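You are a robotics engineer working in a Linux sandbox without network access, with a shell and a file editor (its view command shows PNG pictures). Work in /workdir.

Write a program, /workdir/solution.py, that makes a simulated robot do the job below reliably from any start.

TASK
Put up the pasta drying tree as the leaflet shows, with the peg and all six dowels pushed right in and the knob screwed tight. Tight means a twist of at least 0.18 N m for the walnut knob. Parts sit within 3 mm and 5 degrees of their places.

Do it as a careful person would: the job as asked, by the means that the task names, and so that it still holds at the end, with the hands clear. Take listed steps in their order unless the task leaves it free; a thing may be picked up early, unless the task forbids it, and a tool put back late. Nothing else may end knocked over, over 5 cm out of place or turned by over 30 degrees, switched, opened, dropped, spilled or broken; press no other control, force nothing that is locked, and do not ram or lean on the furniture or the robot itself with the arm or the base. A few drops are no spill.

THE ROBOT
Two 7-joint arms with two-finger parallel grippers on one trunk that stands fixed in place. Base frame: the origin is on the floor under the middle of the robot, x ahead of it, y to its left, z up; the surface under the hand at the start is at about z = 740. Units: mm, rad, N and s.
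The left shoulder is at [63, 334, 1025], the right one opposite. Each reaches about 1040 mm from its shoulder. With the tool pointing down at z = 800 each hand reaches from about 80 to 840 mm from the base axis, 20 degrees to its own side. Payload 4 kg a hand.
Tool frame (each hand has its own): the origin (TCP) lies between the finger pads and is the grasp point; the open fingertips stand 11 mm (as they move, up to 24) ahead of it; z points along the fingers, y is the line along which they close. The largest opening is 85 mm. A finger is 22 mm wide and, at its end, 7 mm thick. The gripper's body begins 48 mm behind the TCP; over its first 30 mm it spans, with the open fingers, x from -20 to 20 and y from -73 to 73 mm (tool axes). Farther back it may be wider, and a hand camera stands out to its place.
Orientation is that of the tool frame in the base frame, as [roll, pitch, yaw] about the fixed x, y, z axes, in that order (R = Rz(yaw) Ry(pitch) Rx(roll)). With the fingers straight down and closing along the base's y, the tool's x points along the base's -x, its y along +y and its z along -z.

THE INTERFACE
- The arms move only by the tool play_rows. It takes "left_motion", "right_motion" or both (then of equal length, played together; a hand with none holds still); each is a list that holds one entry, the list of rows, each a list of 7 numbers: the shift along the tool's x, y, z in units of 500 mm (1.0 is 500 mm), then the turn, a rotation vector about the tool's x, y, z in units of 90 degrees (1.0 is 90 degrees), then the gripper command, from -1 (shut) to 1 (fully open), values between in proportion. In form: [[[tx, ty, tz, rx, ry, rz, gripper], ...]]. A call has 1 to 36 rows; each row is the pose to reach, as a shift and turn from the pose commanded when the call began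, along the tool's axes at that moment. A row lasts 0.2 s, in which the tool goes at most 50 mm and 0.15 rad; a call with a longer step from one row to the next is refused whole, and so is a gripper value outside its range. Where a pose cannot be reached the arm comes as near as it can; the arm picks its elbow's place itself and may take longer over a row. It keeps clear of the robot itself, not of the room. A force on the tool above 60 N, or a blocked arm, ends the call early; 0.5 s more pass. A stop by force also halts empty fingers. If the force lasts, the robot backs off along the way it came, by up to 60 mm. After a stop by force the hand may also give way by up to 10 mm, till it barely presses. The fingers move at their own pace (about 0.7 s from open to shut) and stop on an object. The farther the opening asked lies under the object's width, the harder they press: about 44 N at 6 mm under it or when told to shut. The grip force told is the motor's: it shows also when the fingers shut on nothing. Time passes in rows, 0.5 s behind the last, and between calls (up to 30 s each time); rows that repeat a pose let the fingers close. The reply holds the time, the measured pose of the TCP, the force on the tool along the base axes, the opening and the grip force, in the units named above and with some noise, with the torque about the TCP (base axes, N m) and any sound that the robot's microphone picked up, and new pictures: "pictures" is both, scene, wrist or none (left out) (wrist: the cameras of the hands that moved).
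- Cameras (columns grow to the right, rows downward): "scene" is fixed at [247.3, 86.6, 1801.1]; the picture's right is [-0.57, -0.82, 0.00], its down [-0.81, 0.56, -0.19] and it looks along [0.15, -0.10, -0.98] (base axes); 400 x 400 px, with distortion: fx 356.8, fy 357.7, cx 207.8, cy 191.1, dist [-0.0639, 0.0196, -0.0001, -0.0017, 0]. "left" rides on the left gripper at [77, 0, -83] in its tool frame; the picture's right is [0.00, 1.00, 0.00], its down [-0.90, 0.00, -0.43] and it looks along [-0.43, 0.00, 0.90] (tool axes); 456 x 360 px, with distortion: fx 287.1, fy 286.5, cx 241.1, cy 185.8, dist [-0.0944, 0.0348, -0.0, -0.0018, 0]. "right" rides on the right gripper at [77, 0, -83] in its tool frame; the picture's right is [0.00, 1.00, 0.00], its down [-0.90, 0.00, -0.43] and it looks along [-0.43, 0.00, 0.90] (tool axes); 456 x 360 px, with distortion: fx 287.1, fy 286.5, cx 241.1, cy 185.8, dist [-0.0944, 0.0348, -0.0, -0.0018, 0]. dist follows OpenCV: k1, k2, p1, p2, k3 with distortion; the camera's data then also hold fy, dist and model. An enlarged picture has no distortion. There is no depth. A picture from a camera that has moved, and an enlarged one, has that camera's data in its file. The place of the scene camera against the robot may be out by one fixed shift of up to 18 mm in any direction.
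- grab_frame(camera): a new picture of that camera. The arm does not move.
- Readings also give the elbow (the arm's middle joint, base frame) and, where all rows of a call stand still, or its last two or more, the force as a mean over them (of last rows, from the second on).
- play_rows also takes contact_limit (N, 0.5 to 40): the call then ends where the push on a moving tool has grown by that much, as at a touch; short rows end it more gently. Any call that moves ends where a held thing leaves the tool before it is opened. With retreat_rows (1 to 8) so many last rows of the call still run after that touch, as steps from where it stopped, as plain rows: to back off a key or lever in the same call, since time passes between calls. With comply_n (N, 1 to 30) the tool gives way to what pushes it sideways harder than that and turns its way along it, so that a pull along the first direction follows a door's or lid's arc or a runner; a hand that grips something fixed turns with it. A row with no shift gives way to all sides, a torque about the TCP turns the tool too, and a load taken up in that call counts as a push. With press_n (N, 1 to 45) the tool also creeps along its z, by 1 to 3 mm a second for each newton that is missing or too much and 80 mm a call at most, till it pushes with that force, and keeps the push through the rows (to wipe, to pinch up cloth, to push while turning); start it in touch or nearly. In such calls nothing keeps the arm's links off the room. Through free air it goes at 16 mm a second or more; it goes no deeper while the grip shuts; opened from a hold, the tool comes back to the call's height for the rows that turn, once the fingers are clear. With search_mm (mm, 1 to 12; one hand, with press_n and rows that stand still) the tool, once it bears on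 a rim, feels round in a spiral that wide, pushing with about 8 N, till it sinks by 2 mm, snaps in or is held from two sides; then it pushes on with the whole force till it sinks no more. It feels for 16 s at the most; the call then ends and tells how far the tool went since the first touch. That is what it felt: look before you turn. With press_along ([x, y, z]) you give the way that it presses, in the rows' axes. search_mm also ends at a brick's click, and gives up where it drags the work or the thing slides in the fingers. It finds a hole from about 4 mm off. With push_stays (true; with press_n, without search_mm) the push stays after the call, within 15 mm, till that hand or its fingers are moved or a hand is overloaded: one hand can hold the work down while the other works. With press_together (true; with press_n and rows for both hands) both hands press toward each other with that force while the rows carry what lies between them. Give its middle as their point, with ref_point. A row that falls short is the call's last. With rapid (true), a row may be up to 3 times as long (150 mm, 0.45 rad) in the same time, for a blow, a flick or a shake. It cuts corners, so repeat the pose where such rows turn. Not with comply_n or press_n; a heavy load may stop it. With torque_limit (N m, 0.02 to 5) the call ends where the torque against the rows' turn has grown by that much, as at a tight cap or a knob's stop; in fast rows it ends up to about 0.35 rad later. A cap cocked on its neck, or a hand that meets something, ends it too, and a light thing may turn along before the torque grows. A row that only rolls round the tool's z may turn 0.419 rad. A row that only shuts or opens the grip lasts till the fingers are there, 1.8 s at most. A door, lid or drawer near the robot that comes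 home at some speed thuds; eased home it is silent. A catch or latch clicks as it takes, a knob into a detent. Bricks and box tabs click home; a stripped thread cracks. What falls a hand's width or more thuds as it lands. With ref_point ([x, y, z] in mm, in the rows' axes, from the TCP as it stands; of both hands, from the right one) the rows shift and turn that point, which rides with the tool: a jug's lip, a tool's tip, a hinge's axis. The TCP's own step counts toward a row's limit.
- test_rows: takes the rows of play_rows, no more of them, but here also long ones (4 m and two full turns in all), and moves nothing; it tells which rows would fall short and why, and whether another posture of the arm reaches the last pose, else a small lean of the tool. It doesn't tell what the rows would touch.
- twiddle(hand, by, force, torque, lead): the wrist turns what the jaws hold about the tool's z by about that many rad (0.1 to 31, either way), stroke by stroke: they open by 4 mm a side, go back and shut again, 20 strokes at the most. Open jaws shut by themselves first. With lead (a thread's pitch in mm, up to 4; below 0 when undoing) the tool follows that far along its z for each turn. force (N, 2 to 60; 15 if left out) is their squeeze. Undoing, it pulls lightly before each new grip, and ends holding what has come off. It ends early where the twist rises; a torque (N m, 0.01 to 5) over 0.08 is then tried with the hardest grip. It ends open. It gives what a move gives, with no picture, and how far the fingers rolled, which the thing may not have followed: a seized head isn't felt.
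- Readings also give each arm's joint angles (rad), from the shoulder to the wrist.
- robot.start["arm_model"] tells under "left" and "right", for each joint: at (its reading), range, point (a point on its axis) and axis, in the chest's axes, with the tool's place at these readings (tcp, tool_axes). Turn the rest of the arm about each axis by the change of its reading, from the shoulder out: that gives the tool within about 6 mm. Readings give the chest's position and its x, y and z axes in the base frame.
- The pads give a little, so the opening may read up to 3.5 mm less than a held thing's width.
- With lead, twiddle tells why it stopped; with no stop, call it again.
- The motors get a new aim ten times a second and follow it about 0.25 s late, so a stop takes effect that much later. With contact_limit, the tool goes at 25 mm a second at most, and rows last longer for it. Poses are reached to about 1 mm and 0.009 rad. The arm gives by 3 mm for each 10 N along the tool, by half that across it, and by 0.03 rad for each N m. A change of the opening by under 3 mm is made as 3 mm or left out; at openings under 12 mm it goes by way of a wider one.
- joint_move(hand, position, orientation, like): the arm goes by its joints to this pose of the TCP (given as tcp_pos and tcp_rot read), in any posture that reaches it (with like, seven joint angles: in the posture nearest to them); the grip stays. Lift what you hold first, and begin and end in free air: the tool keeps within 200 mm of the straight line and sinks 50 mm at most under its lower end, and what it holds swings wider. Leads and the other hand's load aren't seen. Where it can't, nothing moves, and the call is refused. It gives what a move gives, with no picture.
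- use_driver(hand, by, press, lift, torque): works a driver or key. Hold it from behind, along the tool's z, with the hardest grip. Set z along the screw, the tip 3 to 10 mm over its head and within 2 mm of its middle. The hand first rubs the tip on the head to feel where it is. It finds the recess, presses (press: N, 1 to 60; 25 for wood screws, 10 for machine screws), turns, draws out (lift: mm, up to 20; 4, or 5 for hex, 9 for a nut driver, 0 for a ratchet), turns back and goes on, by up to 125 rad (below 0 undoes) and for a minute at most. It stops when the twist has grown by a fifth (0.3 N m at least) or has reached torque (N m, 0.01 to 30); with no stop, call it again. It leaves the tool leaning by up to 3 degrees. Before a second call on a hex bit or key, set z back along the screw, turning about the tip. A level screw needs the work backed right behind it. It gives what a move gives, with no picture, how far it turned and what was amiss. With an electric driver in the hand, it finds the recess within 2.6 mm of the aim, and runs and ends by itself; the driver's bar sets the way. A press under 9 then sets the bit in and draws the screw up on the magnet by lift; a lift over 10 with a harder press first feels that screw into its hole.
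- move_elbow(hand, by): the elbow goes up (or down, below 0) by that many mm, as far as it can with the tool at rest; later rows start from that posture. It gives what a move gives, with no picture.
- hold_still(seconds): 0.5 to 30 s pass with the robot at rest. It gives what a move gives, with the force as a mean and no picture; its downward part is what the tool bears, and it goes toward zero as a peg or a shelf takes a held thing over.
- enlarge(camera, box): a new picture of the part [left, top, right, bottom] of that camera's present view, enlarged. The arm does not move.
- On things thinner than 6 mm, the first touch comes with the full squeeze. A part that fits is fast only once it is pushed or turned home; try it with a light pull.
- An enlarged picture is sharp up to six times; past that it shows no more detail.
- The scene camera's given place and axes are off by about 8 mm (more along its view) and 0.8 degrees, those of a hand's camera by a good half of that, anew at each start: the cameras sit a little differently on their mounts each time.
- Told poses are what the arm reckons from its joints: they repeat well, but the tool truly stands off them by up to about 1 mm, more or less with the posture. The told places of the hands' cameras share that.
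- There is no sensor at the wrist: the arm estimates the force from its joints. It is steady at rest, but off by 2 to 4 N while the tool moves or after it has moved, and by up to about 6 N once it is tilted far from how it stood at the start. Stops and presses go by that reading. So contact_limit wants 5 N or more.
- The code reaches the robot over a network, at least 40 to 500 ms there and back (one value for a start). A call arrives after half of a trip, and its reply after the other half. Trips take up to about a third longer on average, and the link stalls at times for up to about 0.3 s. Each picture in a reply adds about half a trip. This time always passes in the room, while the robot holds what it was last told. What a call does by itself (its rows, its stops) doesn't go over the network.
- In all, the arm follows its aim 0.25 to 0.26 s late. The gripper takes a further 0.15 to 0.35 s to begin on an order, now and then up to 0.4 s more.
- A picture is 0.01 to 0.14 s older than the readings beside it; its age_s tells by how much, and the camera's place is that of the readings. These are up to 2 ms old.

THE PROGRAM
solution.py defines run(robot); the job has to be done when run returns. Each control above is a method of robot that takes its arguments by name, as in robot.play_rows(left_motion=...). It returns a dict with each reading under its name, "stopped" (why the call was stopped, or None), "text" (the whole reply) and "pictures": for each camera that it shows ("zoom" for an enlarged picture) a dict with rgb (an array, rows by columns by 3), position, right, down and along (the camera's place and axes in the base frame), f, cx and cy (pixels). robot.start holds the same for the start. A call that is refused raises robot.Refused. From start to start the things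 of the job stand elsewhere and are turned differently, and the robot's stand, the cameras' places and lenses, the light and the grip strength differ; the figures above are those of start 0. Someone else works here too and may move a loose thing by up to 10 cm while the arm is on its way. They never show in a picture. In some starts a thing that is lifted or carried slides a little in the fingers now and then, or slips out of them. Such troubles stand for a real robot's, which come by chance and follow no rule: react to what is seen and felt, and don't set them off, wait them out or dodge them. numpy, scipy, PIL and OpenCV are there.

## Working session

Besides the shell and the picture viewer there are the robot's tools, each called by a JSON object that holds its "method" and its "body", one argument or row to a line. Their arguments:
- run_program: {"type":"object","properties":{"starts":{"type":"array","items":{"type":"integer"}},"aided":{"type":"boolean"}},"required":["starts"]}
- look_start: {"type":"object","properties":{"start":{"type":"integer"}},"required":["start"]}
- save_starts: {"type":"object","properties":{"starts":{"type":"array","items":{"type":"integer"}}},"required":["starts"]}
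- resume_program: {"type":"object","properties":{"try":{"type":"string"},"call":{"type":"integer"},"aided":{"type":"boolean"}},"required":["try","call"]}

Start 0 reads:
t: 0.0
left_tcp_pos: [519.9, 351.0, 1033.7]
left_tcp_rot: [-3.142, 0.002, -3.14]
left_wrist_force: [0.0, 0.0, 0.0]
left_wrist_torque: [0.0, 0.0, 0.0]
left_opening: 85.3
left_gripper_force: 0.1
left_joint angles: [0.63, 0.534, 1.124, 1.457, -0.482, 1.447, -2.648]
left_elbow: [242.0, 208.1, 1383.9]
right_tcp_pos: [525.5, -138.5, 1021.7]
right_tcp_rot: [3.14, 0.0, -3.14]
right_wrist_force: [0.0, 0.0, 0.0]
right_wrist_torque: [0.0, 0.0, 0.0]
right_opening: 85.3
right_gripper_force: 0.0
right_joint angles: [0.0, 0.576, -0.693, 1.281, 0.36, 1.407, 2.473]
right_elbow: [286.0, -337.0, 1379.9]
chest position: [0.0, 0.1, 1024.9]
chest axes: [[1.0, 0.0004, 0.0], [-0.0004, 1.0, 0.0], [0.0, 0.0, 1.0]]
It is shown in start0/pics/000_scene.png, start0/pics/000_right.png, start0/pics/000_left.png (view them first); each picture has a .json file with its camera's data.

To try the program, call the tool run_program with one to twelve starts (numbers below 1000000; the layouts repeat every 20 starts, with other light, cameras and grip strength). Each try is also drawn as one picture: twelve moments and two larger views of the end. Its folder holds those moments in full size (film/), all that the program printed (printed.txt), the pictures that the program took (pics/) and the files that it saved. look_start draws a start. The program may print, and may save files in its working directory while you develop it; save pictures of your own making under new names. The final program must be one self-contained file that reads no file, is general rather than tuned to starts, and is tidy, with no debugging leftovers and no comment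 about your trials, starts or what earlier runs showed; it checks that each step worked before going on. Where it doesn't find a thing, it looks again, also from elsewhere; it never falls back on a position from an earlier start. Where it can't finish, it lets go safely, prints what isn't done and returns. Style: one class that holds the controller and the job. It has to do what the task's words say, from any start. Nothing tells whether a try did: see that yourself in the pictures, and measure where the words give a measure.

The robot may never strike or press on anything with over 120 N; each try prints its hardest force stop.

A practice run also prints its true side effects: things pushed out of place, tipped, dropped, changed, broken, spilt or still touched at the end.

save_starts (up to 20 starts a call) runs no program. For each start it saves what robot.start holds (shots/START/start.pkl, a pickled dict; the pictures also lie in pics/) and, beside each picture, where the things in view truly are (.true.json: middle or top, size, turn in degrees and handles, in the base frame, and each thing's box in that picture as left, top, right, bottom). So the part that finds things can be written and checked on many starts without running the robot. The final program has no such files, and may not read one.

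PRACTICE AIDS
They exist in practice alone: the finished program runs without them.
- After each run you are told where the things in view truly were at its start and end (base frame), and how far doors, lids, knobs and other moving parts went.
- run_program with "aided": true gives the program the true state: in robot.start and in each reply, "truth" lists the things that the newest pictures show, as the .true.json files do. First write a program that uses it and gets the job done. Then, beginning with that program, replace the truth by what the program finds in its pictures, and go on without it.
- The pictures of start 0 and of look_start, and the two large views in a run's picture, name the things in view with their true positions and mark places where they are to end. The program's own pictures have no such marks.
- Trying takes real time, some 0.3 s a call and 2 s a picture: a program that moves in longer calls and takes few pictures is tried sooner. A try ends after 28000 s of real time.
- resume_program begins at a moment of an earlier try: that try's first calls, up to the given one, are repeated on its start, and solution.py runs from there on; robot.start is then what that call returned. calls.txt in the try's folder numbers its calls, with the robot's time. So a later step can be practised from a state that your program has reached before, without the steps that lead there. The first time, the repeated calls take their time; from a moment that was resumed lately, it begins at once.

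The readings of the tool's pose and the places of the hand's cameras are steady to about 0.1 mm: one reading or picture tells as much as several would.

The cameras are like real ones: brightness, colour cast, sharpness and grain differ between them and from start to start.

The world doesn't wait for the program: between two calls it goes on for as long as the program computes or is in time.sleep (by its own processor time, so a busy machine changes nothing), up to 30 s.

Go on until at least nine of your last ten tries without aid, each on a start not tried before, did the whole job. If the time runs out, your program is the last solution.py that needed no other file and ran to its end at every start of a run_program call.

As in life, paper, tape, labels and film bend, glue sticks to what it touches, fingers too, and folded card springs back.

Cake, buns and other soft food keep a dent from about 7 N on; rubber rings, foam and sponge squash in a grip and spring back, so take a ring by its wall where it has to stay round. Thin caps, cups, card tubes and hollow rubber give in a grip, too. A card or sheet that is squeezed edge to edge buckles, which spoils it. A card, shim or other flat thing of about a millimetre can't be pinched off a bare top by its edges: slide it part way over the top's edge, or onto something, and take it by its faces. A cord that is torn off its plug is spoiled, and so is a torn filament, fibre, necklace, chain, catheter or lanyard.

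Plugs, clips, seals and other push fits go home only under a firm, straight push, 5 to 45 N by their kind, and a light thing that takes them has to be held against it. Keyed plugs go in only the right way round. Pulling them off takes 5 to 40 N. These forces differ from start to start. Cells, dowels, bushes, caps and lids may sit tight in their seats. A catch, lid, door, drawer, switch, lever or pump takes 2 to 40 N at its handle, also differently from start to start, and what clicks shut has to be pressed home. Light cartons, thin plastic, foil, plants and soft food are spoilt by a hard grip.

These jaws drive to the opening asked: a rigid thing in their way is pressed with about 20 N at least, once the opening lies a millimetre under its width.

```bash
cd /workdir; ls -laR . | head -50; cat start0/pics/*.json
```

```text
.:
total 16
drwxr-xr-x  4 agent agent 4096 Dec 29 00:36 .
drwxr-xr-x 22 root  root  4096 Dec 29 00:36 ..
drwxr-xr-x  2 agent agent 4096 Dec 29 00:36 pics
drwxr-xr-x  3 agent agent 4096 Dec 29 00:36 start0

./pics:
total 8
drwxr-xr-x 2 agent agent 4096 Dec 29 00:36 .
drwxr-xr-x 4 agent agent 4096 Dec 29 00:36 ..

./start0:
total 12
drwxr-xr-x 3 agent agent 4096 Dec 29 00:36 .
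drwxr-xr-x 4 agent agent 4096 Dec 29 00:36 ..
drwxr-xr-x 2 agent agent 4096 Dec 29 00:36 pics

./start0/pics:
total 648
drwxr-xr-x 2 agent agent   4096 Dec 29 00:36 .
drwxr-xr-x 3 agent agent   4096 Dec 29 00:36 ..
-rw-r--r-- 1 agent agent    271 Jan  1  1970 000_left.json
-rw-r--r-- 1 agent agent 185187 Jan  1  1970 000_left.png
-rw-r--r-- 1 agent agent    271 Jan  1  1970 000_right.json
-rw-r--r-- 1 agent agent 220671 Jan  1  1970 000_right.png
-rw-r--r-- 1 agent agent    276 Jan  1  1970 000_scene.json
-rw-r--r-- 1 agent agent 232036 Jan  1  1970 000_scene.png
{"position": [442.5, 350.3, 1116.0], "right": [-0.0008, 1.0, 0.0017], "down": [0.9024, -0.0001, 0.4309], "along": [0.4309, 0.0018, -0.9024], "f": 287.1, "cx": 241.1, "cy": 185.8, "fy": 286.5, "dist": [-0.0944, 0.0348, -0.0, -0.0018, 0], "model": "radial", "age_s": 0.138}{"position": [449.2, -138.1, 1105.3], "right": [-0.0011, 1.0, 0.003], "down": [0.9032, -0.0003, 0.4292], "along": [0.4292, 0.0031, -0.9032], "f": 287.1, "cx": 241.1, "cy": 185.8, "fy": 286.5, "dist": [-0.0944, 0.0348, -0.0, -0.0018, 0], "model": "radial", "age_s": 0.122}{"position": [247.3, 86.6, 1801.1], "right": [-0.5654, -0.8248, 0.0], "down": [-0.8105, 0.5556, -0.1853], "along": [0.1528, -0.1048, -0.9827], "f": 356.8, "cx": 207.8, "cy": 191.1, "fy": 357.7, "dist": [-0.0639, 0.0196, -0.0001, -0.0017, 0], "model": "radial", "age_s": 0.125}
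```

View /workdir/start0/pics/000_scene.png

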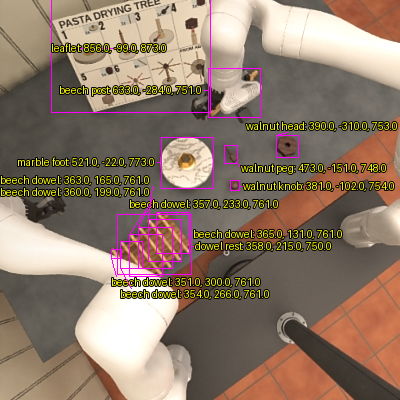

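View /workdir/start0/pics/000_right.png

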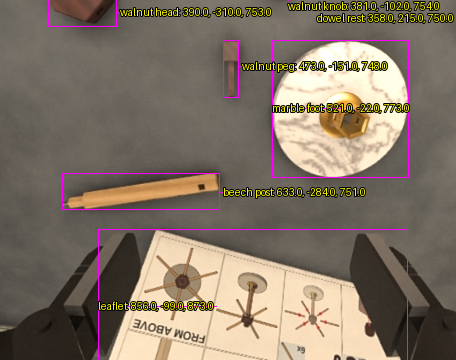

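View /workdir/start0/pics/000_left.png

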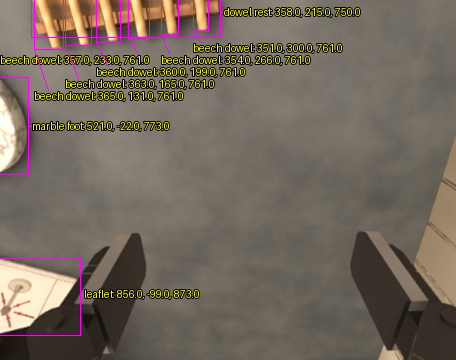

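{"method": "save_starts", "body": {
  "starts": [0,1,2,3,4,5,6,7,8,9,10,11,12,13,14,15,16,17,18,19]
}}

```text
shots/0: start.pkl, pics/000_scene.true.json, pics/000_right.true.json, pics/000_left.true.json
shots/1: start.pkl, pics/000_scene.true.json, pics/000_right.true.json, pics/000_left.true.json
shots/2: start.pkl, pics/000_scene.true.json, pics/000_right.true.json, pics/000_left.true.json
shots/3: start.pkl, pics/000_scene.true.json, pics/000_right.true.json, pics/000_left.true.json
shots/4: start.pkl, pics/000_scene.true.json, pics/000_right.true.json, pics/000_left.true.json
shots/5: start.pkl, pics/000_scene.true.json, pics/000_right.true.json, pics/000_left.true.json
shots/6: start.pkl, pics/000_scene.true.json, pics/000_right.true.json, pics/000_left.true.json
shots/7: start.pkl, pics/000_scene.true.json, pics/000_right.true.json, pics/000_left.true.json
shots/8: start.pkl, pics/000_scene.true.json, pics/000_right.true.json, pics/000_left.true.json
shots/9: start.pkl, pics/000_scene.true.json, pics/000_right.true.json, pics/000_left.true.json
shots/10: start.pkl, pics/000_scene.true.json, pics/000_right.true.json, pics/000_left.true.json
shots/11: start.pkl, pics/000_scene.true.json, pics/000_right.true.json, pics/000_left.true.json
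shots/12: start.pkl, pics/000_scene.true.json, pics/000_right.true.json, pics/000_left.true.json
shots/13: start.pkl, pics/000_scene.true.json, pics/000_right.true.json, pics/000_left.true.json
shots/14: start.pkl, pics/000_scene.true.json, pics/000_right.true.json, pics/000_left.true.json
shots/15: start.pkl, pics/000_scene.true.json, pics/000_right.true.json, pics/000_left.true.json
shots/16: start.pkl, pics/000_scene.true.json, pics/000_right.true.json, pics/000_left.true.json
shots/17: start.pkl, pics/000_scene.true.json, pics/000_right.true.json, pics/000_left.true.json
shots/18: start.pkl, pics/000_scene.true.json, pics/000_right.true.json, pics/000_left.true.json
shots/19: start.pkl, pics/000_scene.true.json, pics/000_right.true.json, pics/000_left.true.json
```

```bash
cd /workdir; ls -R shots | head -40; nproc; free -g; python3 -c "import cv2, scipy, numpy; print(cv2.__version__, scipy.__version__, numpy.__version__)"; python3 --version; pip list 2>/dev/null
```

```text
shots:
0
1
10
11
12
13
14
15
16
17
18
19
2
3
4
5
6
7
8
9

shots/0:
pics
start.pkl

shots/0/pics:
000_left.json
000_left.png
000_left.true.json
000_right.json
000_right.png
000_right.true.json
000_scene.json
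000_scene.png
000_scene.true.json

shots/1:
pics
start.pkl
2
               total        used        free      shared  buff/cache   available
Mem:               3           0           3           0           0           3
Swap:              0           0           0
4.12.0 1.16.1 2.3.5
Python 3.13.15
```

```bash
cd /workdir; cat shots/0/pics/000_scene.true.json; echo; python3 -c "
import pickle
s=pickle.load(open('shots/0/start.pkl','rb'))
for k,v in s.items():
    if k=='pictures':
        for c,p in v.items(): print(c,{a:(b if a!='rgb' else b.shape) for a,b in p.items()})
    else: print(k,':',v)
"
```

```text
{"time_s": 0.0, "things": [{"name": "marble foot", "centre": [521.0, -22.0, 773.0], "size": [160.0, 160.0, 66.0], "yaw": -9.0, "tilt": 0, "foot_top_z": [740.0, 806.0], "box": [161, 137, 213, 188]}, {"name": "beech post", "centre": [633.0, -284.0, 751.0], "size": [25.0, 22.0, 228.0], "yaw": 9.0, "tilt": 90, "foot_top_z": [740.0, 762.0], "box": [208, 68, 260, 117]}, {"name": "walnut peg", "centre": [473.0, -151.0, 748.0], "size": [16.0, 62.0, 16.0], "yaw": -90.0, "tilt": 0, "foot_top_z": [740.0, 756.0], "box": [224, 145, 237, 163]}, {"name": "walnut head", "centre": [390.0, -310.0, 753.0], "size": [67.0, 58.0, 26.0], "yaw": 130.0, "tilt": 0, "foot_top_z": [740.0, 766.0], "box": [276, 135, 298, 157]}, {"name": "beech dowel", "centre": [351.0, 300.0, 761.0], "size": [150.0, 10.0, 10.0], "yaw": 5.0, "tilt": 6, "foot_top_z": [755.0, 766.0], "box": [111, 249, 121, 258]}, {"name": "beech dowel", "centre": [354.0, 266.0, 761.0], "size": [150.0, 10.0, 10.0], "yaw": 5.0, "tilt": 6, "foot_top_z": [755.0, 766.0], "box": [120, 241, 142, 268]}, {"name": "beech dowel", "centre": [357.0, 233.0, 761.0], "size": [150.0, 10.0, 10.0], "yaw": 5.0, "tilt": 6, "foot_top_z": [755.0, 766.0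], "box": [129, 234, 162, 276]}, {"name": "beech dowel", "centre": [360.0, 199.0, 761.0], "size": [150.0, 10.0, 10.0], "yaw": 5.0, "tilt": 6, "foot_top_z": [755.0, 766.0], "box": [138, 227, 172, 268]}, {"name": "beech dowel", "centre": [363.0, 165.0, 761.0], "size": [150.0, 10.0, 10.0], "yaw": 5.0, "tilt": 6, "foot_top_z": [755.0, 766.0], "box": [148, 219, 181, 261]}, {"name": "beech dowel", "centre": [365.0, 131.0, 761.0], "size": [150.0, 10.0, 10.0], "yaw": 5.0, "tilt": 6, "foot_top_z": [755.0, 766.0], "box": [156, 212, 189, 253]}, {"name": "walnut knob", "centre": [381.0, -102.0, 754.0], "size": [30.0, 30.0, 29.0], "yaw": -141.0, "tilt": 0, "foot_top_z": [740.0, 769.0], "box": [230, 180, 239, 190]}, {"name": "dowel rest", "centre": [358.0, 215.0, 750.0], "size": [210.0, 120.0, 21.0], "yaw": -85.0, "tilt": 0, "foot_top_z": [740.0, 761.0], "box": [117, 214, 191, 274]}, {"name": "leaflet", "centre": [856.0, -99.0, 873.0], "size": [420.0, 193.0, 265.0], "yaw": -109.0, "tilt": 0, "foot_top_z": [740.0, 1005.0], "box": [51, -18, 210, 112]}]}
stopped : None
text : t: 0.0
left_tcp_pos: [519.9, 351.0, 1033.7]
left_tcp_rot: [-3.142, 0.002, -3.14]
left_wrist_force: [0.0, 0.0, 0.0]
left_wrist_torque: [0.0, 0.0, 0.0]
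left_opening: 85.3
left_gripper_force: 0.1
left_joint angles: [0.63, 0.534, 1.124, 1.457, -0.482, 1.447, -2.648]
left_elbow: [242.0, 208.1, 1383.9]
right_tcp_pos: [525.5, -138.5, 1021.7]
right_tcp_rot: [3.14, 0.0, -3.14]
right_wrist_force: [0.0, 0.0, 0.0]
right_wrist_torque: [0.0, 0.0, 0.0]
right_opening: 85.3
right_gripper_force: 0.0
right_joint angles: [0.0, 0.576, -0.693, 1.281, 0.36, 1.407, 2.473]
right_elbow: [286.0, -337.0, 1379.9]
chest position: [0.0, 0.1, 1024.9]
chest axes: [[1.0, 0.0004, 0.0], [-0.0004, 1.0, 0.0], [0.0, 0.0, 1.0]]
t : 0.0
left_tcp_pos : [519.9, 351.0, 1033.7]
left_tcp_rot : [-3.142, 0.002, -3.14]
left_wrist_force : [0.0, 0.0, 0.0]
left_wrist_torque : [0.0, 0.0, 0.0]
left_opening : 85.3
left_gripper_force : 0.1
left_joint angles : [0.63, 0.534, 1.124, 1.457, -0.482, 1.447, -2.648]
left_elbow : [242.0, 208.1, 1383.9]
right_tcp_pos : [525.5, -138.5, 1021.7]
right_tcp_rot : [3.14, 0.0, -3.14]
right_wrist_force : [0.0, 0.0, 0.0]
right_wrist_torque : [0.0, 0.0, 0.0]
right_opening : 85.3
right_gripper_force : 0.0
right_joint angles : [0.0, 0.576, -0.693, 1.281, 0.36, 1.407, 2.473]
right_elbow : [286.0, -337.0, 1379.9]
chest position : [0.0, 0.1, 1024.9]
chest axes : [[1.0, 0.0004, 0.0], [-0.0004, 1.0, 0.0], [0.0, 0.0, 1.0]]
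scene {'position': array([ 247.3,   86.6, 1801.1]), 'right': array([-0.5654, -0.8248,  0.    ]), 'down': array([-0.8105,  0.5556, -0.1853]), 'along': array([ 0.1528, -0.1048, -0.9827]), 'f': 356.8, 'cx': 207.8, 'cy': 191.1, 'fy': 357.7, 'dist': array([-0.0639,  0.0196, -0.0001, -0.0017,  0.    ]), 'model': 'radial', 'age_s': 0.125, 'rgb': (400, 400, 3)}
right {'position': array([ 449.2, -138.1, 1105.3]), 'right': array([-0.0011,  1.    ,  0.003 ]), 'down': array([ 9.032e-01, -3.000e-04,  4.292e-01]), 'along': array([ 0.4292,  0.0031, -0.9032]), 'f': 287.1, 'cx': 241.1, 'cy': 185.8, 'fy': 286.5, 'dist': array([-0.0944,  0.0348, -0.    , -0.0018,  0.    ]), 'model': 'radial', 'age_s': 0.122, 'rgb': (360, 456, 3)}
left {'position': array([ 442.5,  350.3, 1116. ]), 'right': array([-8.0e-04,  1.0e+00,  1.7e-03]), 'down': array([ 9.024e-01, -1.000e-04,  4.309e-01]), 'along': array([ 0.4309,  0.0018, -0.9024]), 'f': 287.1, 'cx': 241.1, 'cy': 185.8, 'fy': 286.5, 'dist': array([-0.0944,  0.0348, -0.    , -0.0018,  0.    ]), 'model': 'radial', 'age_s': 0.138, 'rgb': (360, 456, 3)}
arm_model : {'left': {'at': [0.63059, 0.53442, 1.12312, 1.45683, -0.48119, 1.4474, -2.64784], 'range': [[-3.05433, 3.05433], [-2.19911, 2.19911], [-3.05433, 3.05433], [0.03491, 2.53073], [-3.05433, 3.05433], [-2.04204, 2.04204], [-3.05433, 3.05433]], 'point': [[60.0, 330.0, -128.4], [63.2, 334.3, 0.0], [153.5, 276.3, 181.1], [242.4, 208.0, 359.2], [426.9, 301.0, 331.0], [519.5, 350.7, 318.2], [519.9, 350.7, 150.7]], 'axis': [[0.0, 0.0, -1.0], [0.5897, 0.8076, 0.0], [0.4113, -0.3003, 0.8606], [-0.3714, 0.807, 0.4591], [0.8738, 0.471, -0.1211], [-0.4745, 0.8803, -0.0003], [0.0019, 0.0006, -1.0]], 'slides': [False, False, False, False, False, False, False], 'tcp': [520.2, 350.8, 8.7], 'tool_axes': [[-1.0, -0.0007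, -0.0019], [-0.0007, 1.0, 0.0006], [0.0019, 0.0006, -1.0]]}, 'right': {'at': [0.00017, 0.57648, -0.69324, 1.28072, 0.35954, 1.40691, 2.47296], 'range': [[-3.05433, 3.05433], [-2.19911, 2.19911], [-3.05433, 3.05433], [0.03491, 2.53073], [-3.05433, 3.05433], [-2.04204, 2.04204], [-3.05433, 3.05433]], 'point': [[60.0, -330.0, -128.4], [60.0, -335.4, 0.0], [174.7, -341.7, 176.4], [285.9, -336.8, 355.0], [443.8, -204.2, 323.4], [525.6, -139.2, 306.3], [525.6, -138.8, 138.8]], 'axis': [[0.0, 0.0, 1.0], [-0.0002, 1.0, 0.0], [-0.5451, -0.0001, -0.8384], [-0.5359, 0.7691, 0.3483], [-0.7737, -0.6125, 0.162], [-0.6205, 0.7842, 0.0012], [-0.0002, -0.0017, 1.0]], 'slides': [False, False, False, False, False, False, False], 'tcp': [525.6, -138.6, -3.2], 'tool_axes': [[-1.0, -0.0007, -0.0002], [-0.0007, 1.0, 0.0017], [0.0002, 0.0017, -1.0]]}}
```

```bash
cd /workdir; mkdir -p view; python3 -c "
import cv2, numpy as np
ims=[cv2.imread(f'shots/{i}/pics/000_scene.png') for i in range(20)]
for k in range(2):
    sub=ims[k*10:k*10+10]+[np.zeros_like(ims[0])]*2
    cv2.imwrite(f'view/scenes{k}.png',np.vstack([np.hstack(sub[r*4:r*4+4]) for r in range(3)]))
"
```

```text
(no output)
```

View /workdir/view/scenes0.png

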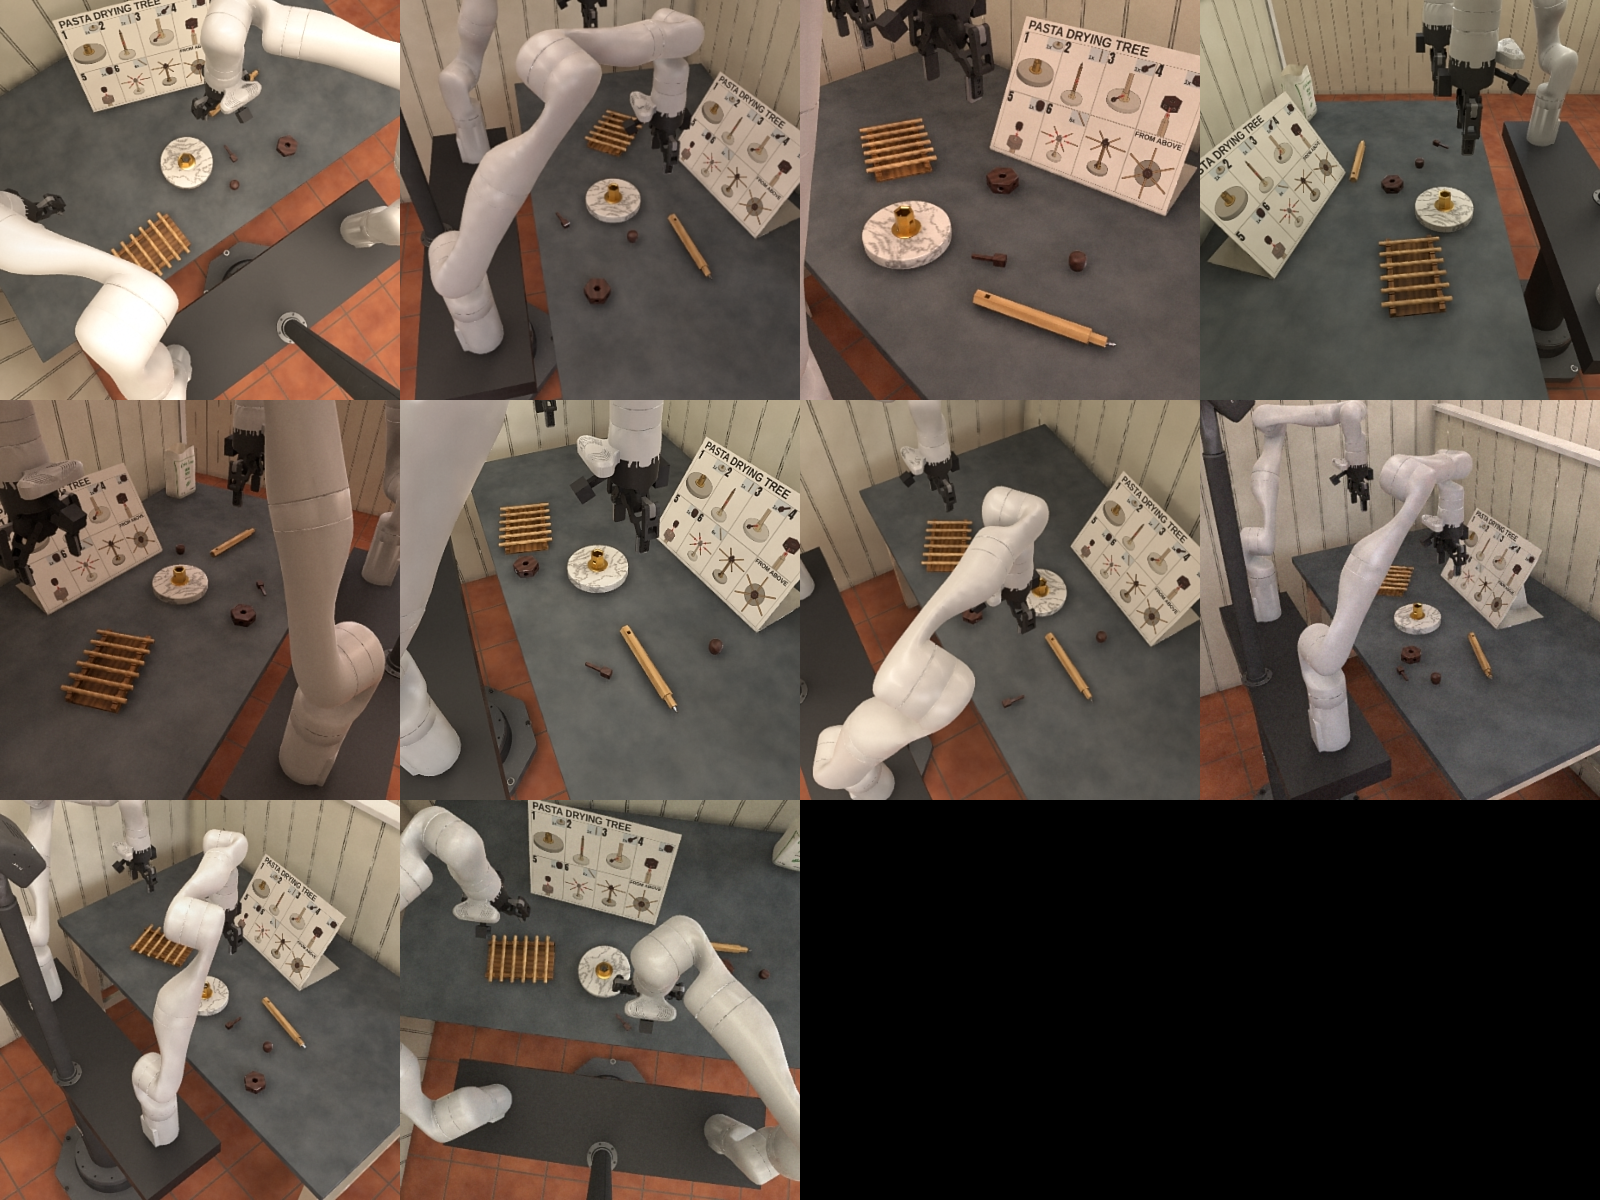

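View /workdir/view/scenes1.png

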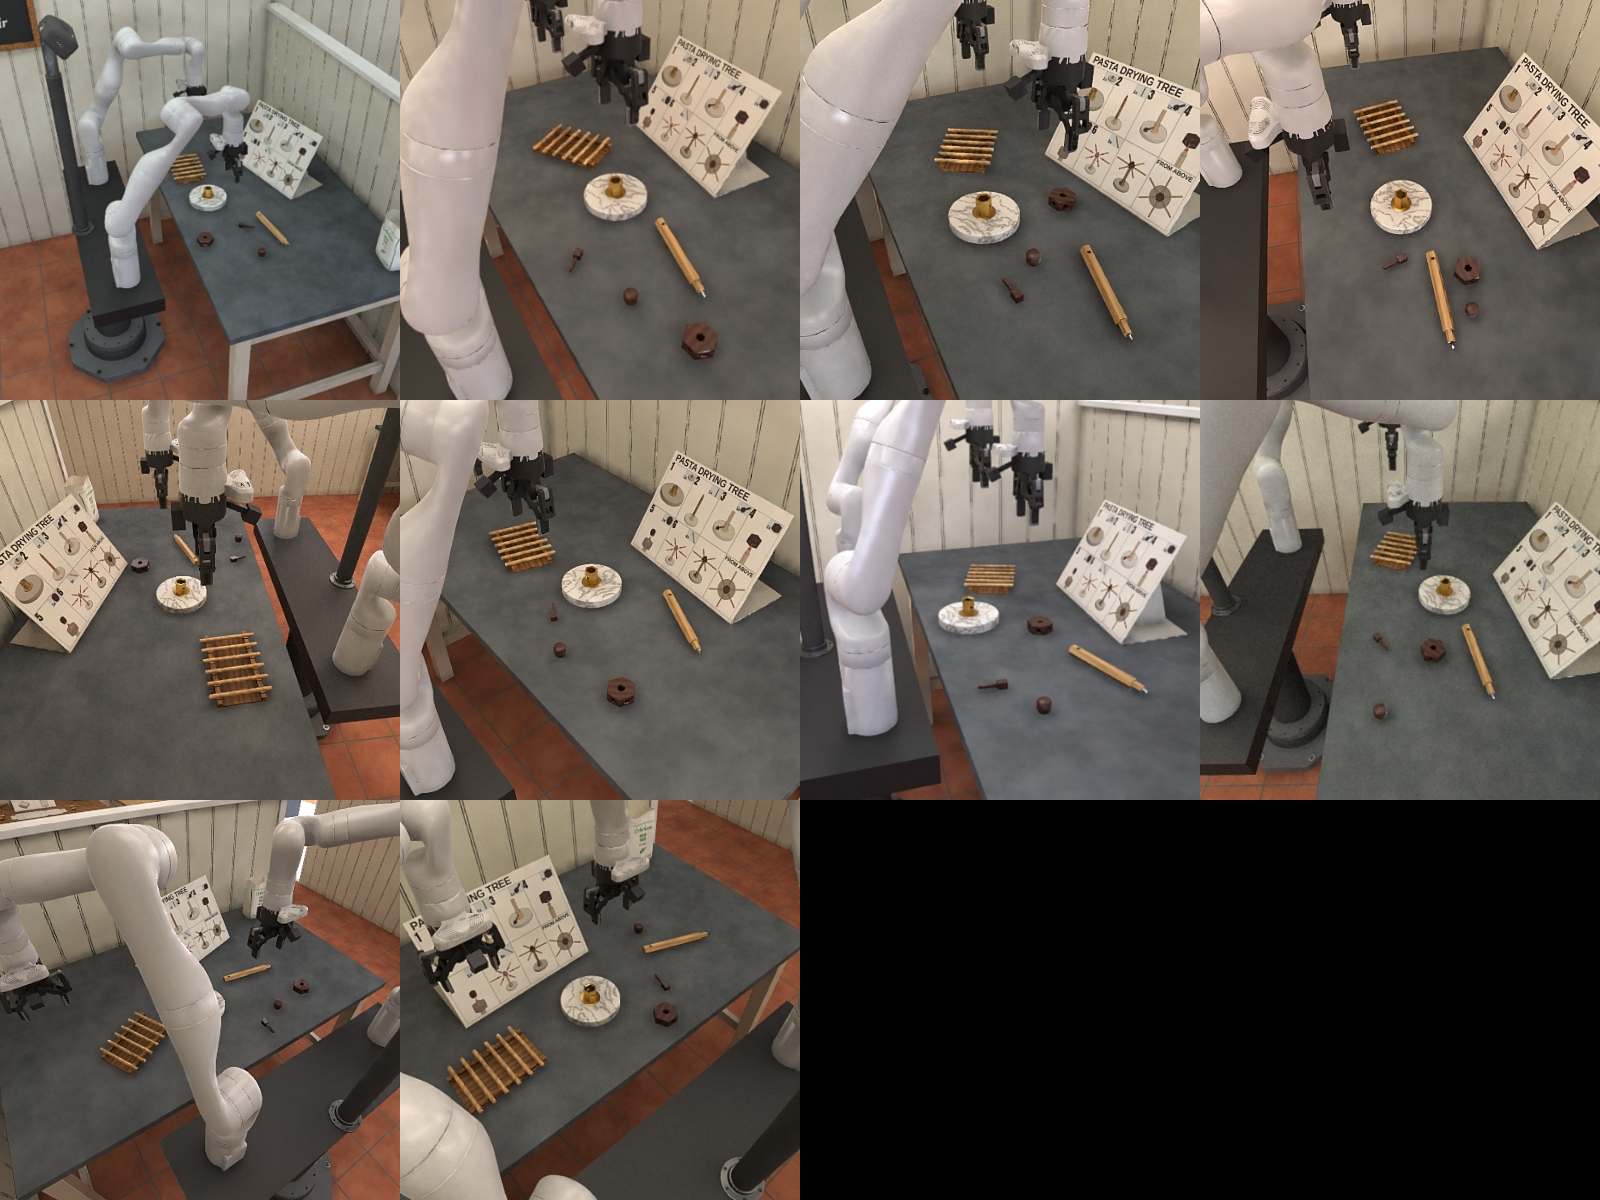

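```bash
cd /workdir; python3 -c "
import json,pickle
for i in range(20):
    s=pickle.load(open(f'shots/{i}/start.pkl','rb'))
    T={}
    for c in ['scene','left','right']:
        for t in json.load(open(f'shots/{i}/pics/000_{c}.true.json'))['things']:
            T[(t['name'],tuple(t['centre']))]=t
    print('==',i,'L',s['left_tcp_pos'],'R',s['right_tcp_pos'],'chest',s['chest position'],'cam',s['pictures']['scene']['position'])
    nd=0
    for (n,c),t in sorted(T.items()):
        if n=='beech dowel':
            nd+=1
            if nd>1: continue
        print('   ',n,t['centre'],t['size'],t['yaw'],t['tilt'],t['foot_top_z'])
" > layouts.txt; head -100 layouts.txt
```

```text
== 0 L [519.9, 351.0, 1033.7] R [525.5, -138.5, 1021.7] chest [0.0, 0.1, 1024.9] cam [ 247.3   86.6 1801.1]
    beech dowel [351.0, 300.0, 761.0] [150.0, 10.0, 10.0] 5.0 6 [755.0, 766.0]
    beech post [633.0, -284.0, 751.0] [25.0, 22.0, 228.0] 9.0 90 [740.0, 762.0]
    dowel rest [358.0, 215.0, 750.0] [210.0, 120.0, 21.0] -85.0 0 [740.0, 761.0]
    leaflet [856.0, -99.0, 873.0] [420.0, 193.0, 265.0] -109.0 0 [740.0, 1005.0]
    marble foot [521.0, -22.0, 773.0] [160.0, 160.0, 66.0] -9.0 0 [740.0, 806.0]
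    walnut head [390.0, -310.0, 753.0] [67.0, 58.0, 26.0] 130.0 0 [740.0, 766.0]
    walnut knob [381.0, -102.0, 754.0] [30.0, 30.0, 29.0] -141.0 0 [740.0, 769.0]
    walnut peg [473.0, -151.0, 748.0] [16.0, 62.0, 16.0] -90.0 0 [740.0, 756.0]
== 1 L [470.7, 448.9, 1070.0] R [530.3, -119.1, 1021.5] chest [-0.1, 0.0, 1024.9] cam [ 218.2 -881.2 1696.8]
    beech dowel [483.0, 272.0, 761.0] [150.0, 10.0, 10.0] -38.0 6 [755.0, 766.0]
    beech post [615.0, -192.0, 751.0] [25.0, 22.0, 228.0] 8.0 90 [740.0, 762.0]
    dowel rest [535.0, 338.0, 750.0] [210.0, 120.0, 21.0] -128.0 0 [740.0, 761.0]
    leaflet [841.0, 27.0, 873.0] [420.0, 193.0, 265.0] -74.0 0 [740.0, 1005.0]
    marble foot [450.0, 19.0, 773.0] [160.0, 160.0, 66.0] -92.0 0 [740.0, 806.0]
    walnut head [340.0, -276.0, 753.0] [67.0, 58.0, 26.0] 167.0 0 [740.0, 766.0]
    walnut knob [470.0, -128.0, 754.0] [30.0, 30.0, 29.0] -101.0 0 [740.0, 769.0]
    walnut peg [291.0, -19.0, 748.0] [16.0, 62.0, 16.0] 21.0 0 [740.0, 756.0]
== 2 L [493.5, 227.2, 1017.9] R [429.1, -164.7, 1075.7] chest [0.1, -0.1, 1024.9] cam [  44.2 -681.5 1369.1]
    beech dowel [494.0, 129.0, 761.0] [150.0, 10.0, 10.0] -26.0 6 [755.0, 766.0]
    beech post [417.0, -358.0, 751.0] [25.0, 22.0, 228.0] 22.0 90 [740.0, 762.0]
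    dowel rest [530.0, 205.0, 750.0] [210.0, 120.0, 21.0] -116.0 0 [740.0, 761.0]
    marble foot [380.0, -53.0, 773.0] [160.0, 160.0, 66.0] -166.0 0 [740.0, 806.0]
    walnut head [614.0, -59.0, 753.0] [67.0, 58.0, 26.0] -110.0 0 [740.0, 766.0]
    walnut knob [547.0, -317.0, 754.0] [30.0, 30.0, 29.0] 54.0 0 [740.0, 769.0]
    walnut peg [447.0, -201.0, 748.0] [16.0, 62.0, 16.0] 34.0 0 [740.0, 756.0]
== 3 L [414.4, 199.0, 1076.1] R [452.1, -81.4, 1055.5] chest [0.2, -0.1, 1024.9] cam [ 490.5  747.4 1386.4]
    beech dowel [502.0, 346.0, 761.0] [150.0, 10.0, 10.0] 7.0 6 [755.0, 766.0]
    beech post [698.0, -193.0, 751.0] [25.0, 22.0, 228.0] -1.0 90 [740.0, 762.0]
    dowel rest [512.0, 262.0, 750.0] [210.0, 120.0, 21.0] -83.0 0 [740.0, 761.0]
    marble foot [429.0, 50.0, 773.0] [160.0, 160.0, 66.0] 89.0 0 [740.0, 806.0]
    walnut head [577.0, -56.0, 753.0] [67.0, 58.0, 26.0] 122.0 0 [740.0, 766.0]
    walnut knob [496.0, -163.0, 754.0] [30.0, 30.0, 29.0] -93.0 0 [740.0, 769.0]
    walnut peg [420.0, -281.0, 748.0] [16.0, 62.0, 16.0] 51.0 0 [740.0, 756.0]
== 4 L [498.5, 421.6, 1082.8] R [375.9, -18.1, 1055.1] chest [0.0, -0.1, 1024.8] cam [  49.9  686.5 1408.7]
    beech dowel [486.0, 436.0, 761.0] [150.0, 10.0, 10.0] 18.0 6 [755.0, 766.0]
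    beech post [524.0, -268.0, 751.0] [25.0, 22.0, 228.0] -12.0 90 [740.0, 762.0]
    dowel rest [513.0, 355.0, 750.0] [210.0, 120.0, 21.0] -72.0 0 [740.0, 761.0]
    marble foot [549.0, 26.0, 773.0] [160.0, 160.0, 66.0] 160.0 0 [740.0, 806.0]
    walnut head [331.0, 50.0, 753.0] [67.0, 58.0, 26.0] -43.0 0 [740.0, 766.0]
    walnut knob [651.0, -123.0, 754.0] [30.0, 30.0, 29.0] 111.0 0 [740.0, 769.0]
    walnut peg [337.0, -82.0, 748.0] [16.0, 62.0, 16.0] 43.0 0 [740.0, 756.0]
== 5 L [483.0, 248.9, 1067.2] R [491.4, -231.0, 1055.4] chest [0.1, 0.2, 1024.8] cam [ 254.2 -696.5 1459.8]
    beech dowel [366.0, 166.0, 761.0] [150.0, 10.0, 10.0] -13.0 6 [755.0, 766.0]
    beech post [507.0, -325.0, 751.0] [25.0, 22.0, 228.0] 3.0 90 [740.0, 762.0]
    dowel rest [386.0, 248.0, 750.0] [210.0, 120.0, 21.0] -103.0 0 [740.0, 761.0]
    leaflet [847.0, -114.0, 873.0] [420.0, 193.0, 265.0] -81.0 0 [740.0, 1005.0]
    marble foot [517.0, -3.0, 773.0] [160.0, 160.0, 66.0] 126.0 0 [740.0, 806.0]
    walnut head [343.0, 76.0, 753.0] [67.0, 58.0, 26.0] -75.0 0 [740.0, 766.0]
    walnut knob [666.0, -338.0, 754.0] [30.0, 30.0, 29.0] -67.0 0 [740.0, 769.0]
    walnut peg [406.0, -285.0, 748.0] [16.0, 62.0, 16.0] 40.0 0 [740.0, 756.0]
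== 6 L [513.1, 179.2, 1040.5] R [488.4, -240.7, 1069.3] chest [-0.1, -0.3, 1024.8] cam [ 209.1 -692.2 1911.8]
    beech dowel [494.0, 181.0, 761.0] [150.0, 10.0, 10.0] -30.0 6 [755.0, 766.0]
    beech post [640.0, -306.0, 751.0] [25.0, 22.0, 228.0] -1.0 90 [740.0, 762.0]
    dowel rest [536.0, 254.0, 750.0] [210.0, 120.0, 21.0] -120.0 0 [740.0, 761.0]
    marble foot [698.0, -56.0, 773.0] [160.0, 160.0, 66.0] 46.0 0 [740.0, 806.0]
    walnut head [485.0, -19.0, 753.0] [67.0, 58.0, 26.0] -54.0 0 [740.0, 766.0]
    walnut knob [770.0, -274.0, 754.0] [30.0, 30.0, 29.0] -166.0 0 [740.0, 769.0]
    walnut peg [458.0, -311.0, 748.0] [16.0, 62.0, 16.0] -97.0 0 [740.0, 756.0]
== 7 L [429.2, 333.9, 1086.1] R [533.7, -102.8, 1016.7] chest [-0.1, -0.0, 1024.9] cam [ -184.1 -1271.7  1716.1]
    beech dowel [501.0, 274.0, 761.0] [150.0, 10.0, 10.0] -36.0 6 [755.0, 766.0]
    beech post [582.0, -229.0, 751.0] [25.0, 22.0, 228.0] -18.0 90 [740.0, 762.0]
    dowel rest [551.0, 342.0, 750.0] [210.0, 120.0, 21.0] -126.0 0 [740.0, 761.0]
    leaflet [827.0, 79.0, 873.0] [420.0, 193.0, 265.0] -94.0 0 [740.0, 1005.0]
    marble foot [507.0, 45.0, 773.0] [160.0, 160.0, 66.0] 124.0 0 [740.0, 806.0]
    walnut head [393.0, -126.0, 753.0] [67.0, 58.0, 26.0] 175.0 0 [740.0, 766.0]
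    walnut knob [404.0, -261.0, 754.0] [30.0, 30.0, 29.0] -126.0 0 [740.0, 769.0]
    walnut peg [331.0, -193.0, 748.0] [16.0, 62.0, 16.0] 178.0 0 [740.0, 756.0]
== 8 L [458.1, 292.1, 1035.5] R [442.2, -125.5, 1085.7] chest [-0.0, -0.0, 1024.9] cam [-257.4 -898.1 2068.2]
    beech dowel [457.0, 335.0, 761.0] [150.0, 10.0, 10.0] 25.0 6 [755.0, 766.0]
    beech post [587.0, -284.0, 751.0] [25.0, 22.0, 228.0] -10.0 90 [740.0, 762.0]
    dowel rest [493.0, 257.0, 750.0] [210.0, 120.0, 21.0] -65.0 0 [740.0, 761.0]
    marble foot [461.0, -31.0, 773.0] [160.0, 160.0, 66.0] 129.0 0 [740.0, 806.0]
    walnut head [359.0, -387.0, 753.0] [67.0, 58.0, 26.0] 56.0 0 [740.0, 766.0]
    walnut knob [477.0, -320.0, 754.0] [30.0, 30.0, 29.0] -123.0 0 [740.0, 769.0]
    walnut peg [463.0, -177.0, 748.0] [16.0, 62.0, 16.0] -90.0 0 [740.0, 756.0]
== 9 L [528.4, 317.3, 1006.7] R [373.7, -43.1, 1040.2] chest [-0.1, -0.0, 1024.7] cam [ 214.6    3.6 1826.9]
    beech dowel [478.0, 418.0, 761.0] [150.0, 10.0, 10.0] 6.0 6 [755.0, 766.0]
    beech post [612.0, -272.0, 751.0] [25.0, 22.0, 228.0] 1.0 90 [740.0, 762.0]
    dowel rest [487.0, 333.0, 750.0] [210.0, 120.0, 21.0] -84.0 0 [740.0, 761.0]
    leaflet [783.0, 120.0, 873.0] [420.0, 193.0, 265.0] -98.0 0 [740.0, 1005.0]
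    marble foot [483.0, 67.0, 773.0] [160.0, 160.0, 66.0] -111.0 0 [740.0, 806.0]
    walnut head [539.0, -298.0, 753.0] [67.0, 58.0, 26.0] 153.0 0 [740.0, 766.0]
    walnut knob [539.0, -429.0, 754.0] [30.0, 30.0, 29.0] -29.0 0 [740.0, 769.0]
    walnut peg [338.0, -9.0, 748.0] [16.0, 62.0, 16.0] -42.0 0 [740.0, 756.0]
== 10 L [530.4, 335.3, 994.6] R [508.2, -192.6, 1010.0] chest [-0.0, 0.0, 1024.9] cam [  -74.9 -1671.4  2097.9]
    beech dowel [456.0, 187.0, 761.0] [150.0, 10.0, 10.0] -3.0 6 [755.0, 766.0]
    beech post [664.0, -264.0, 751.0] [25.0, 22.0, 228.0] 9.0 90 [740.0, 762.0]
    dowel rest [461.0, 271.0, 750.0] [210.0, 120.0, 21.0] -93.0 0 [740.0, 761.0]
    leaflet [857.0, 129.0, 873.0] [420.0, 193.0, 265.0] -74.0 0 [740.0, 1005.0]
    marble foot [484.0, 18.0, 773.0] [160.0, 160.0, 66.0] -78.0 0 [740.0, 806.0]
    walnut head [388.0, -232.0, 753.0] [67.0, 58.0, 26.0] 42.0 0 [740.0, 766.0]
    walnut knob [567.0, -373.0, 754.0] [30.0, 30.0, 29.0] 71.0 0 [740.0, 769.0]
    walnut peg [572.0, -205.0, 748.0] [16.0, 62.0, 16.0] -124.0 0 [740.0, 756.0]
== 11 L [481.7, 251.8, 1061.9] R [429.6, -163.6, 1082.6] chest [0.1, -0.2, 1024.8] cam [  92.9 -720.7 1430.4]
    beech dowel [464.0, 297.0, 761.0] [150.0, 10.0, 10.0] 32.0 6 [755.0, 766.0]
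    beech post [517.0, -282.0, 751.0] [25.0, 22.0, 228.0] -13.0 90 [740.0, 762.0]
    dowel rest [509.0, 224.0, 750.0] [210.0, 120.0, 21.0] -58.0 0 [740.0, 761.0]
    marble foot [500.0, -39.0, 773.0] [160.0, 160.0, 66.0] 36.0 0 [740.0, 806.0]
    walnut head [421.0, -462.0, 753.0] [67.0, 58.0, 26.0] -82.0 0 [740.0, 766.0]
```

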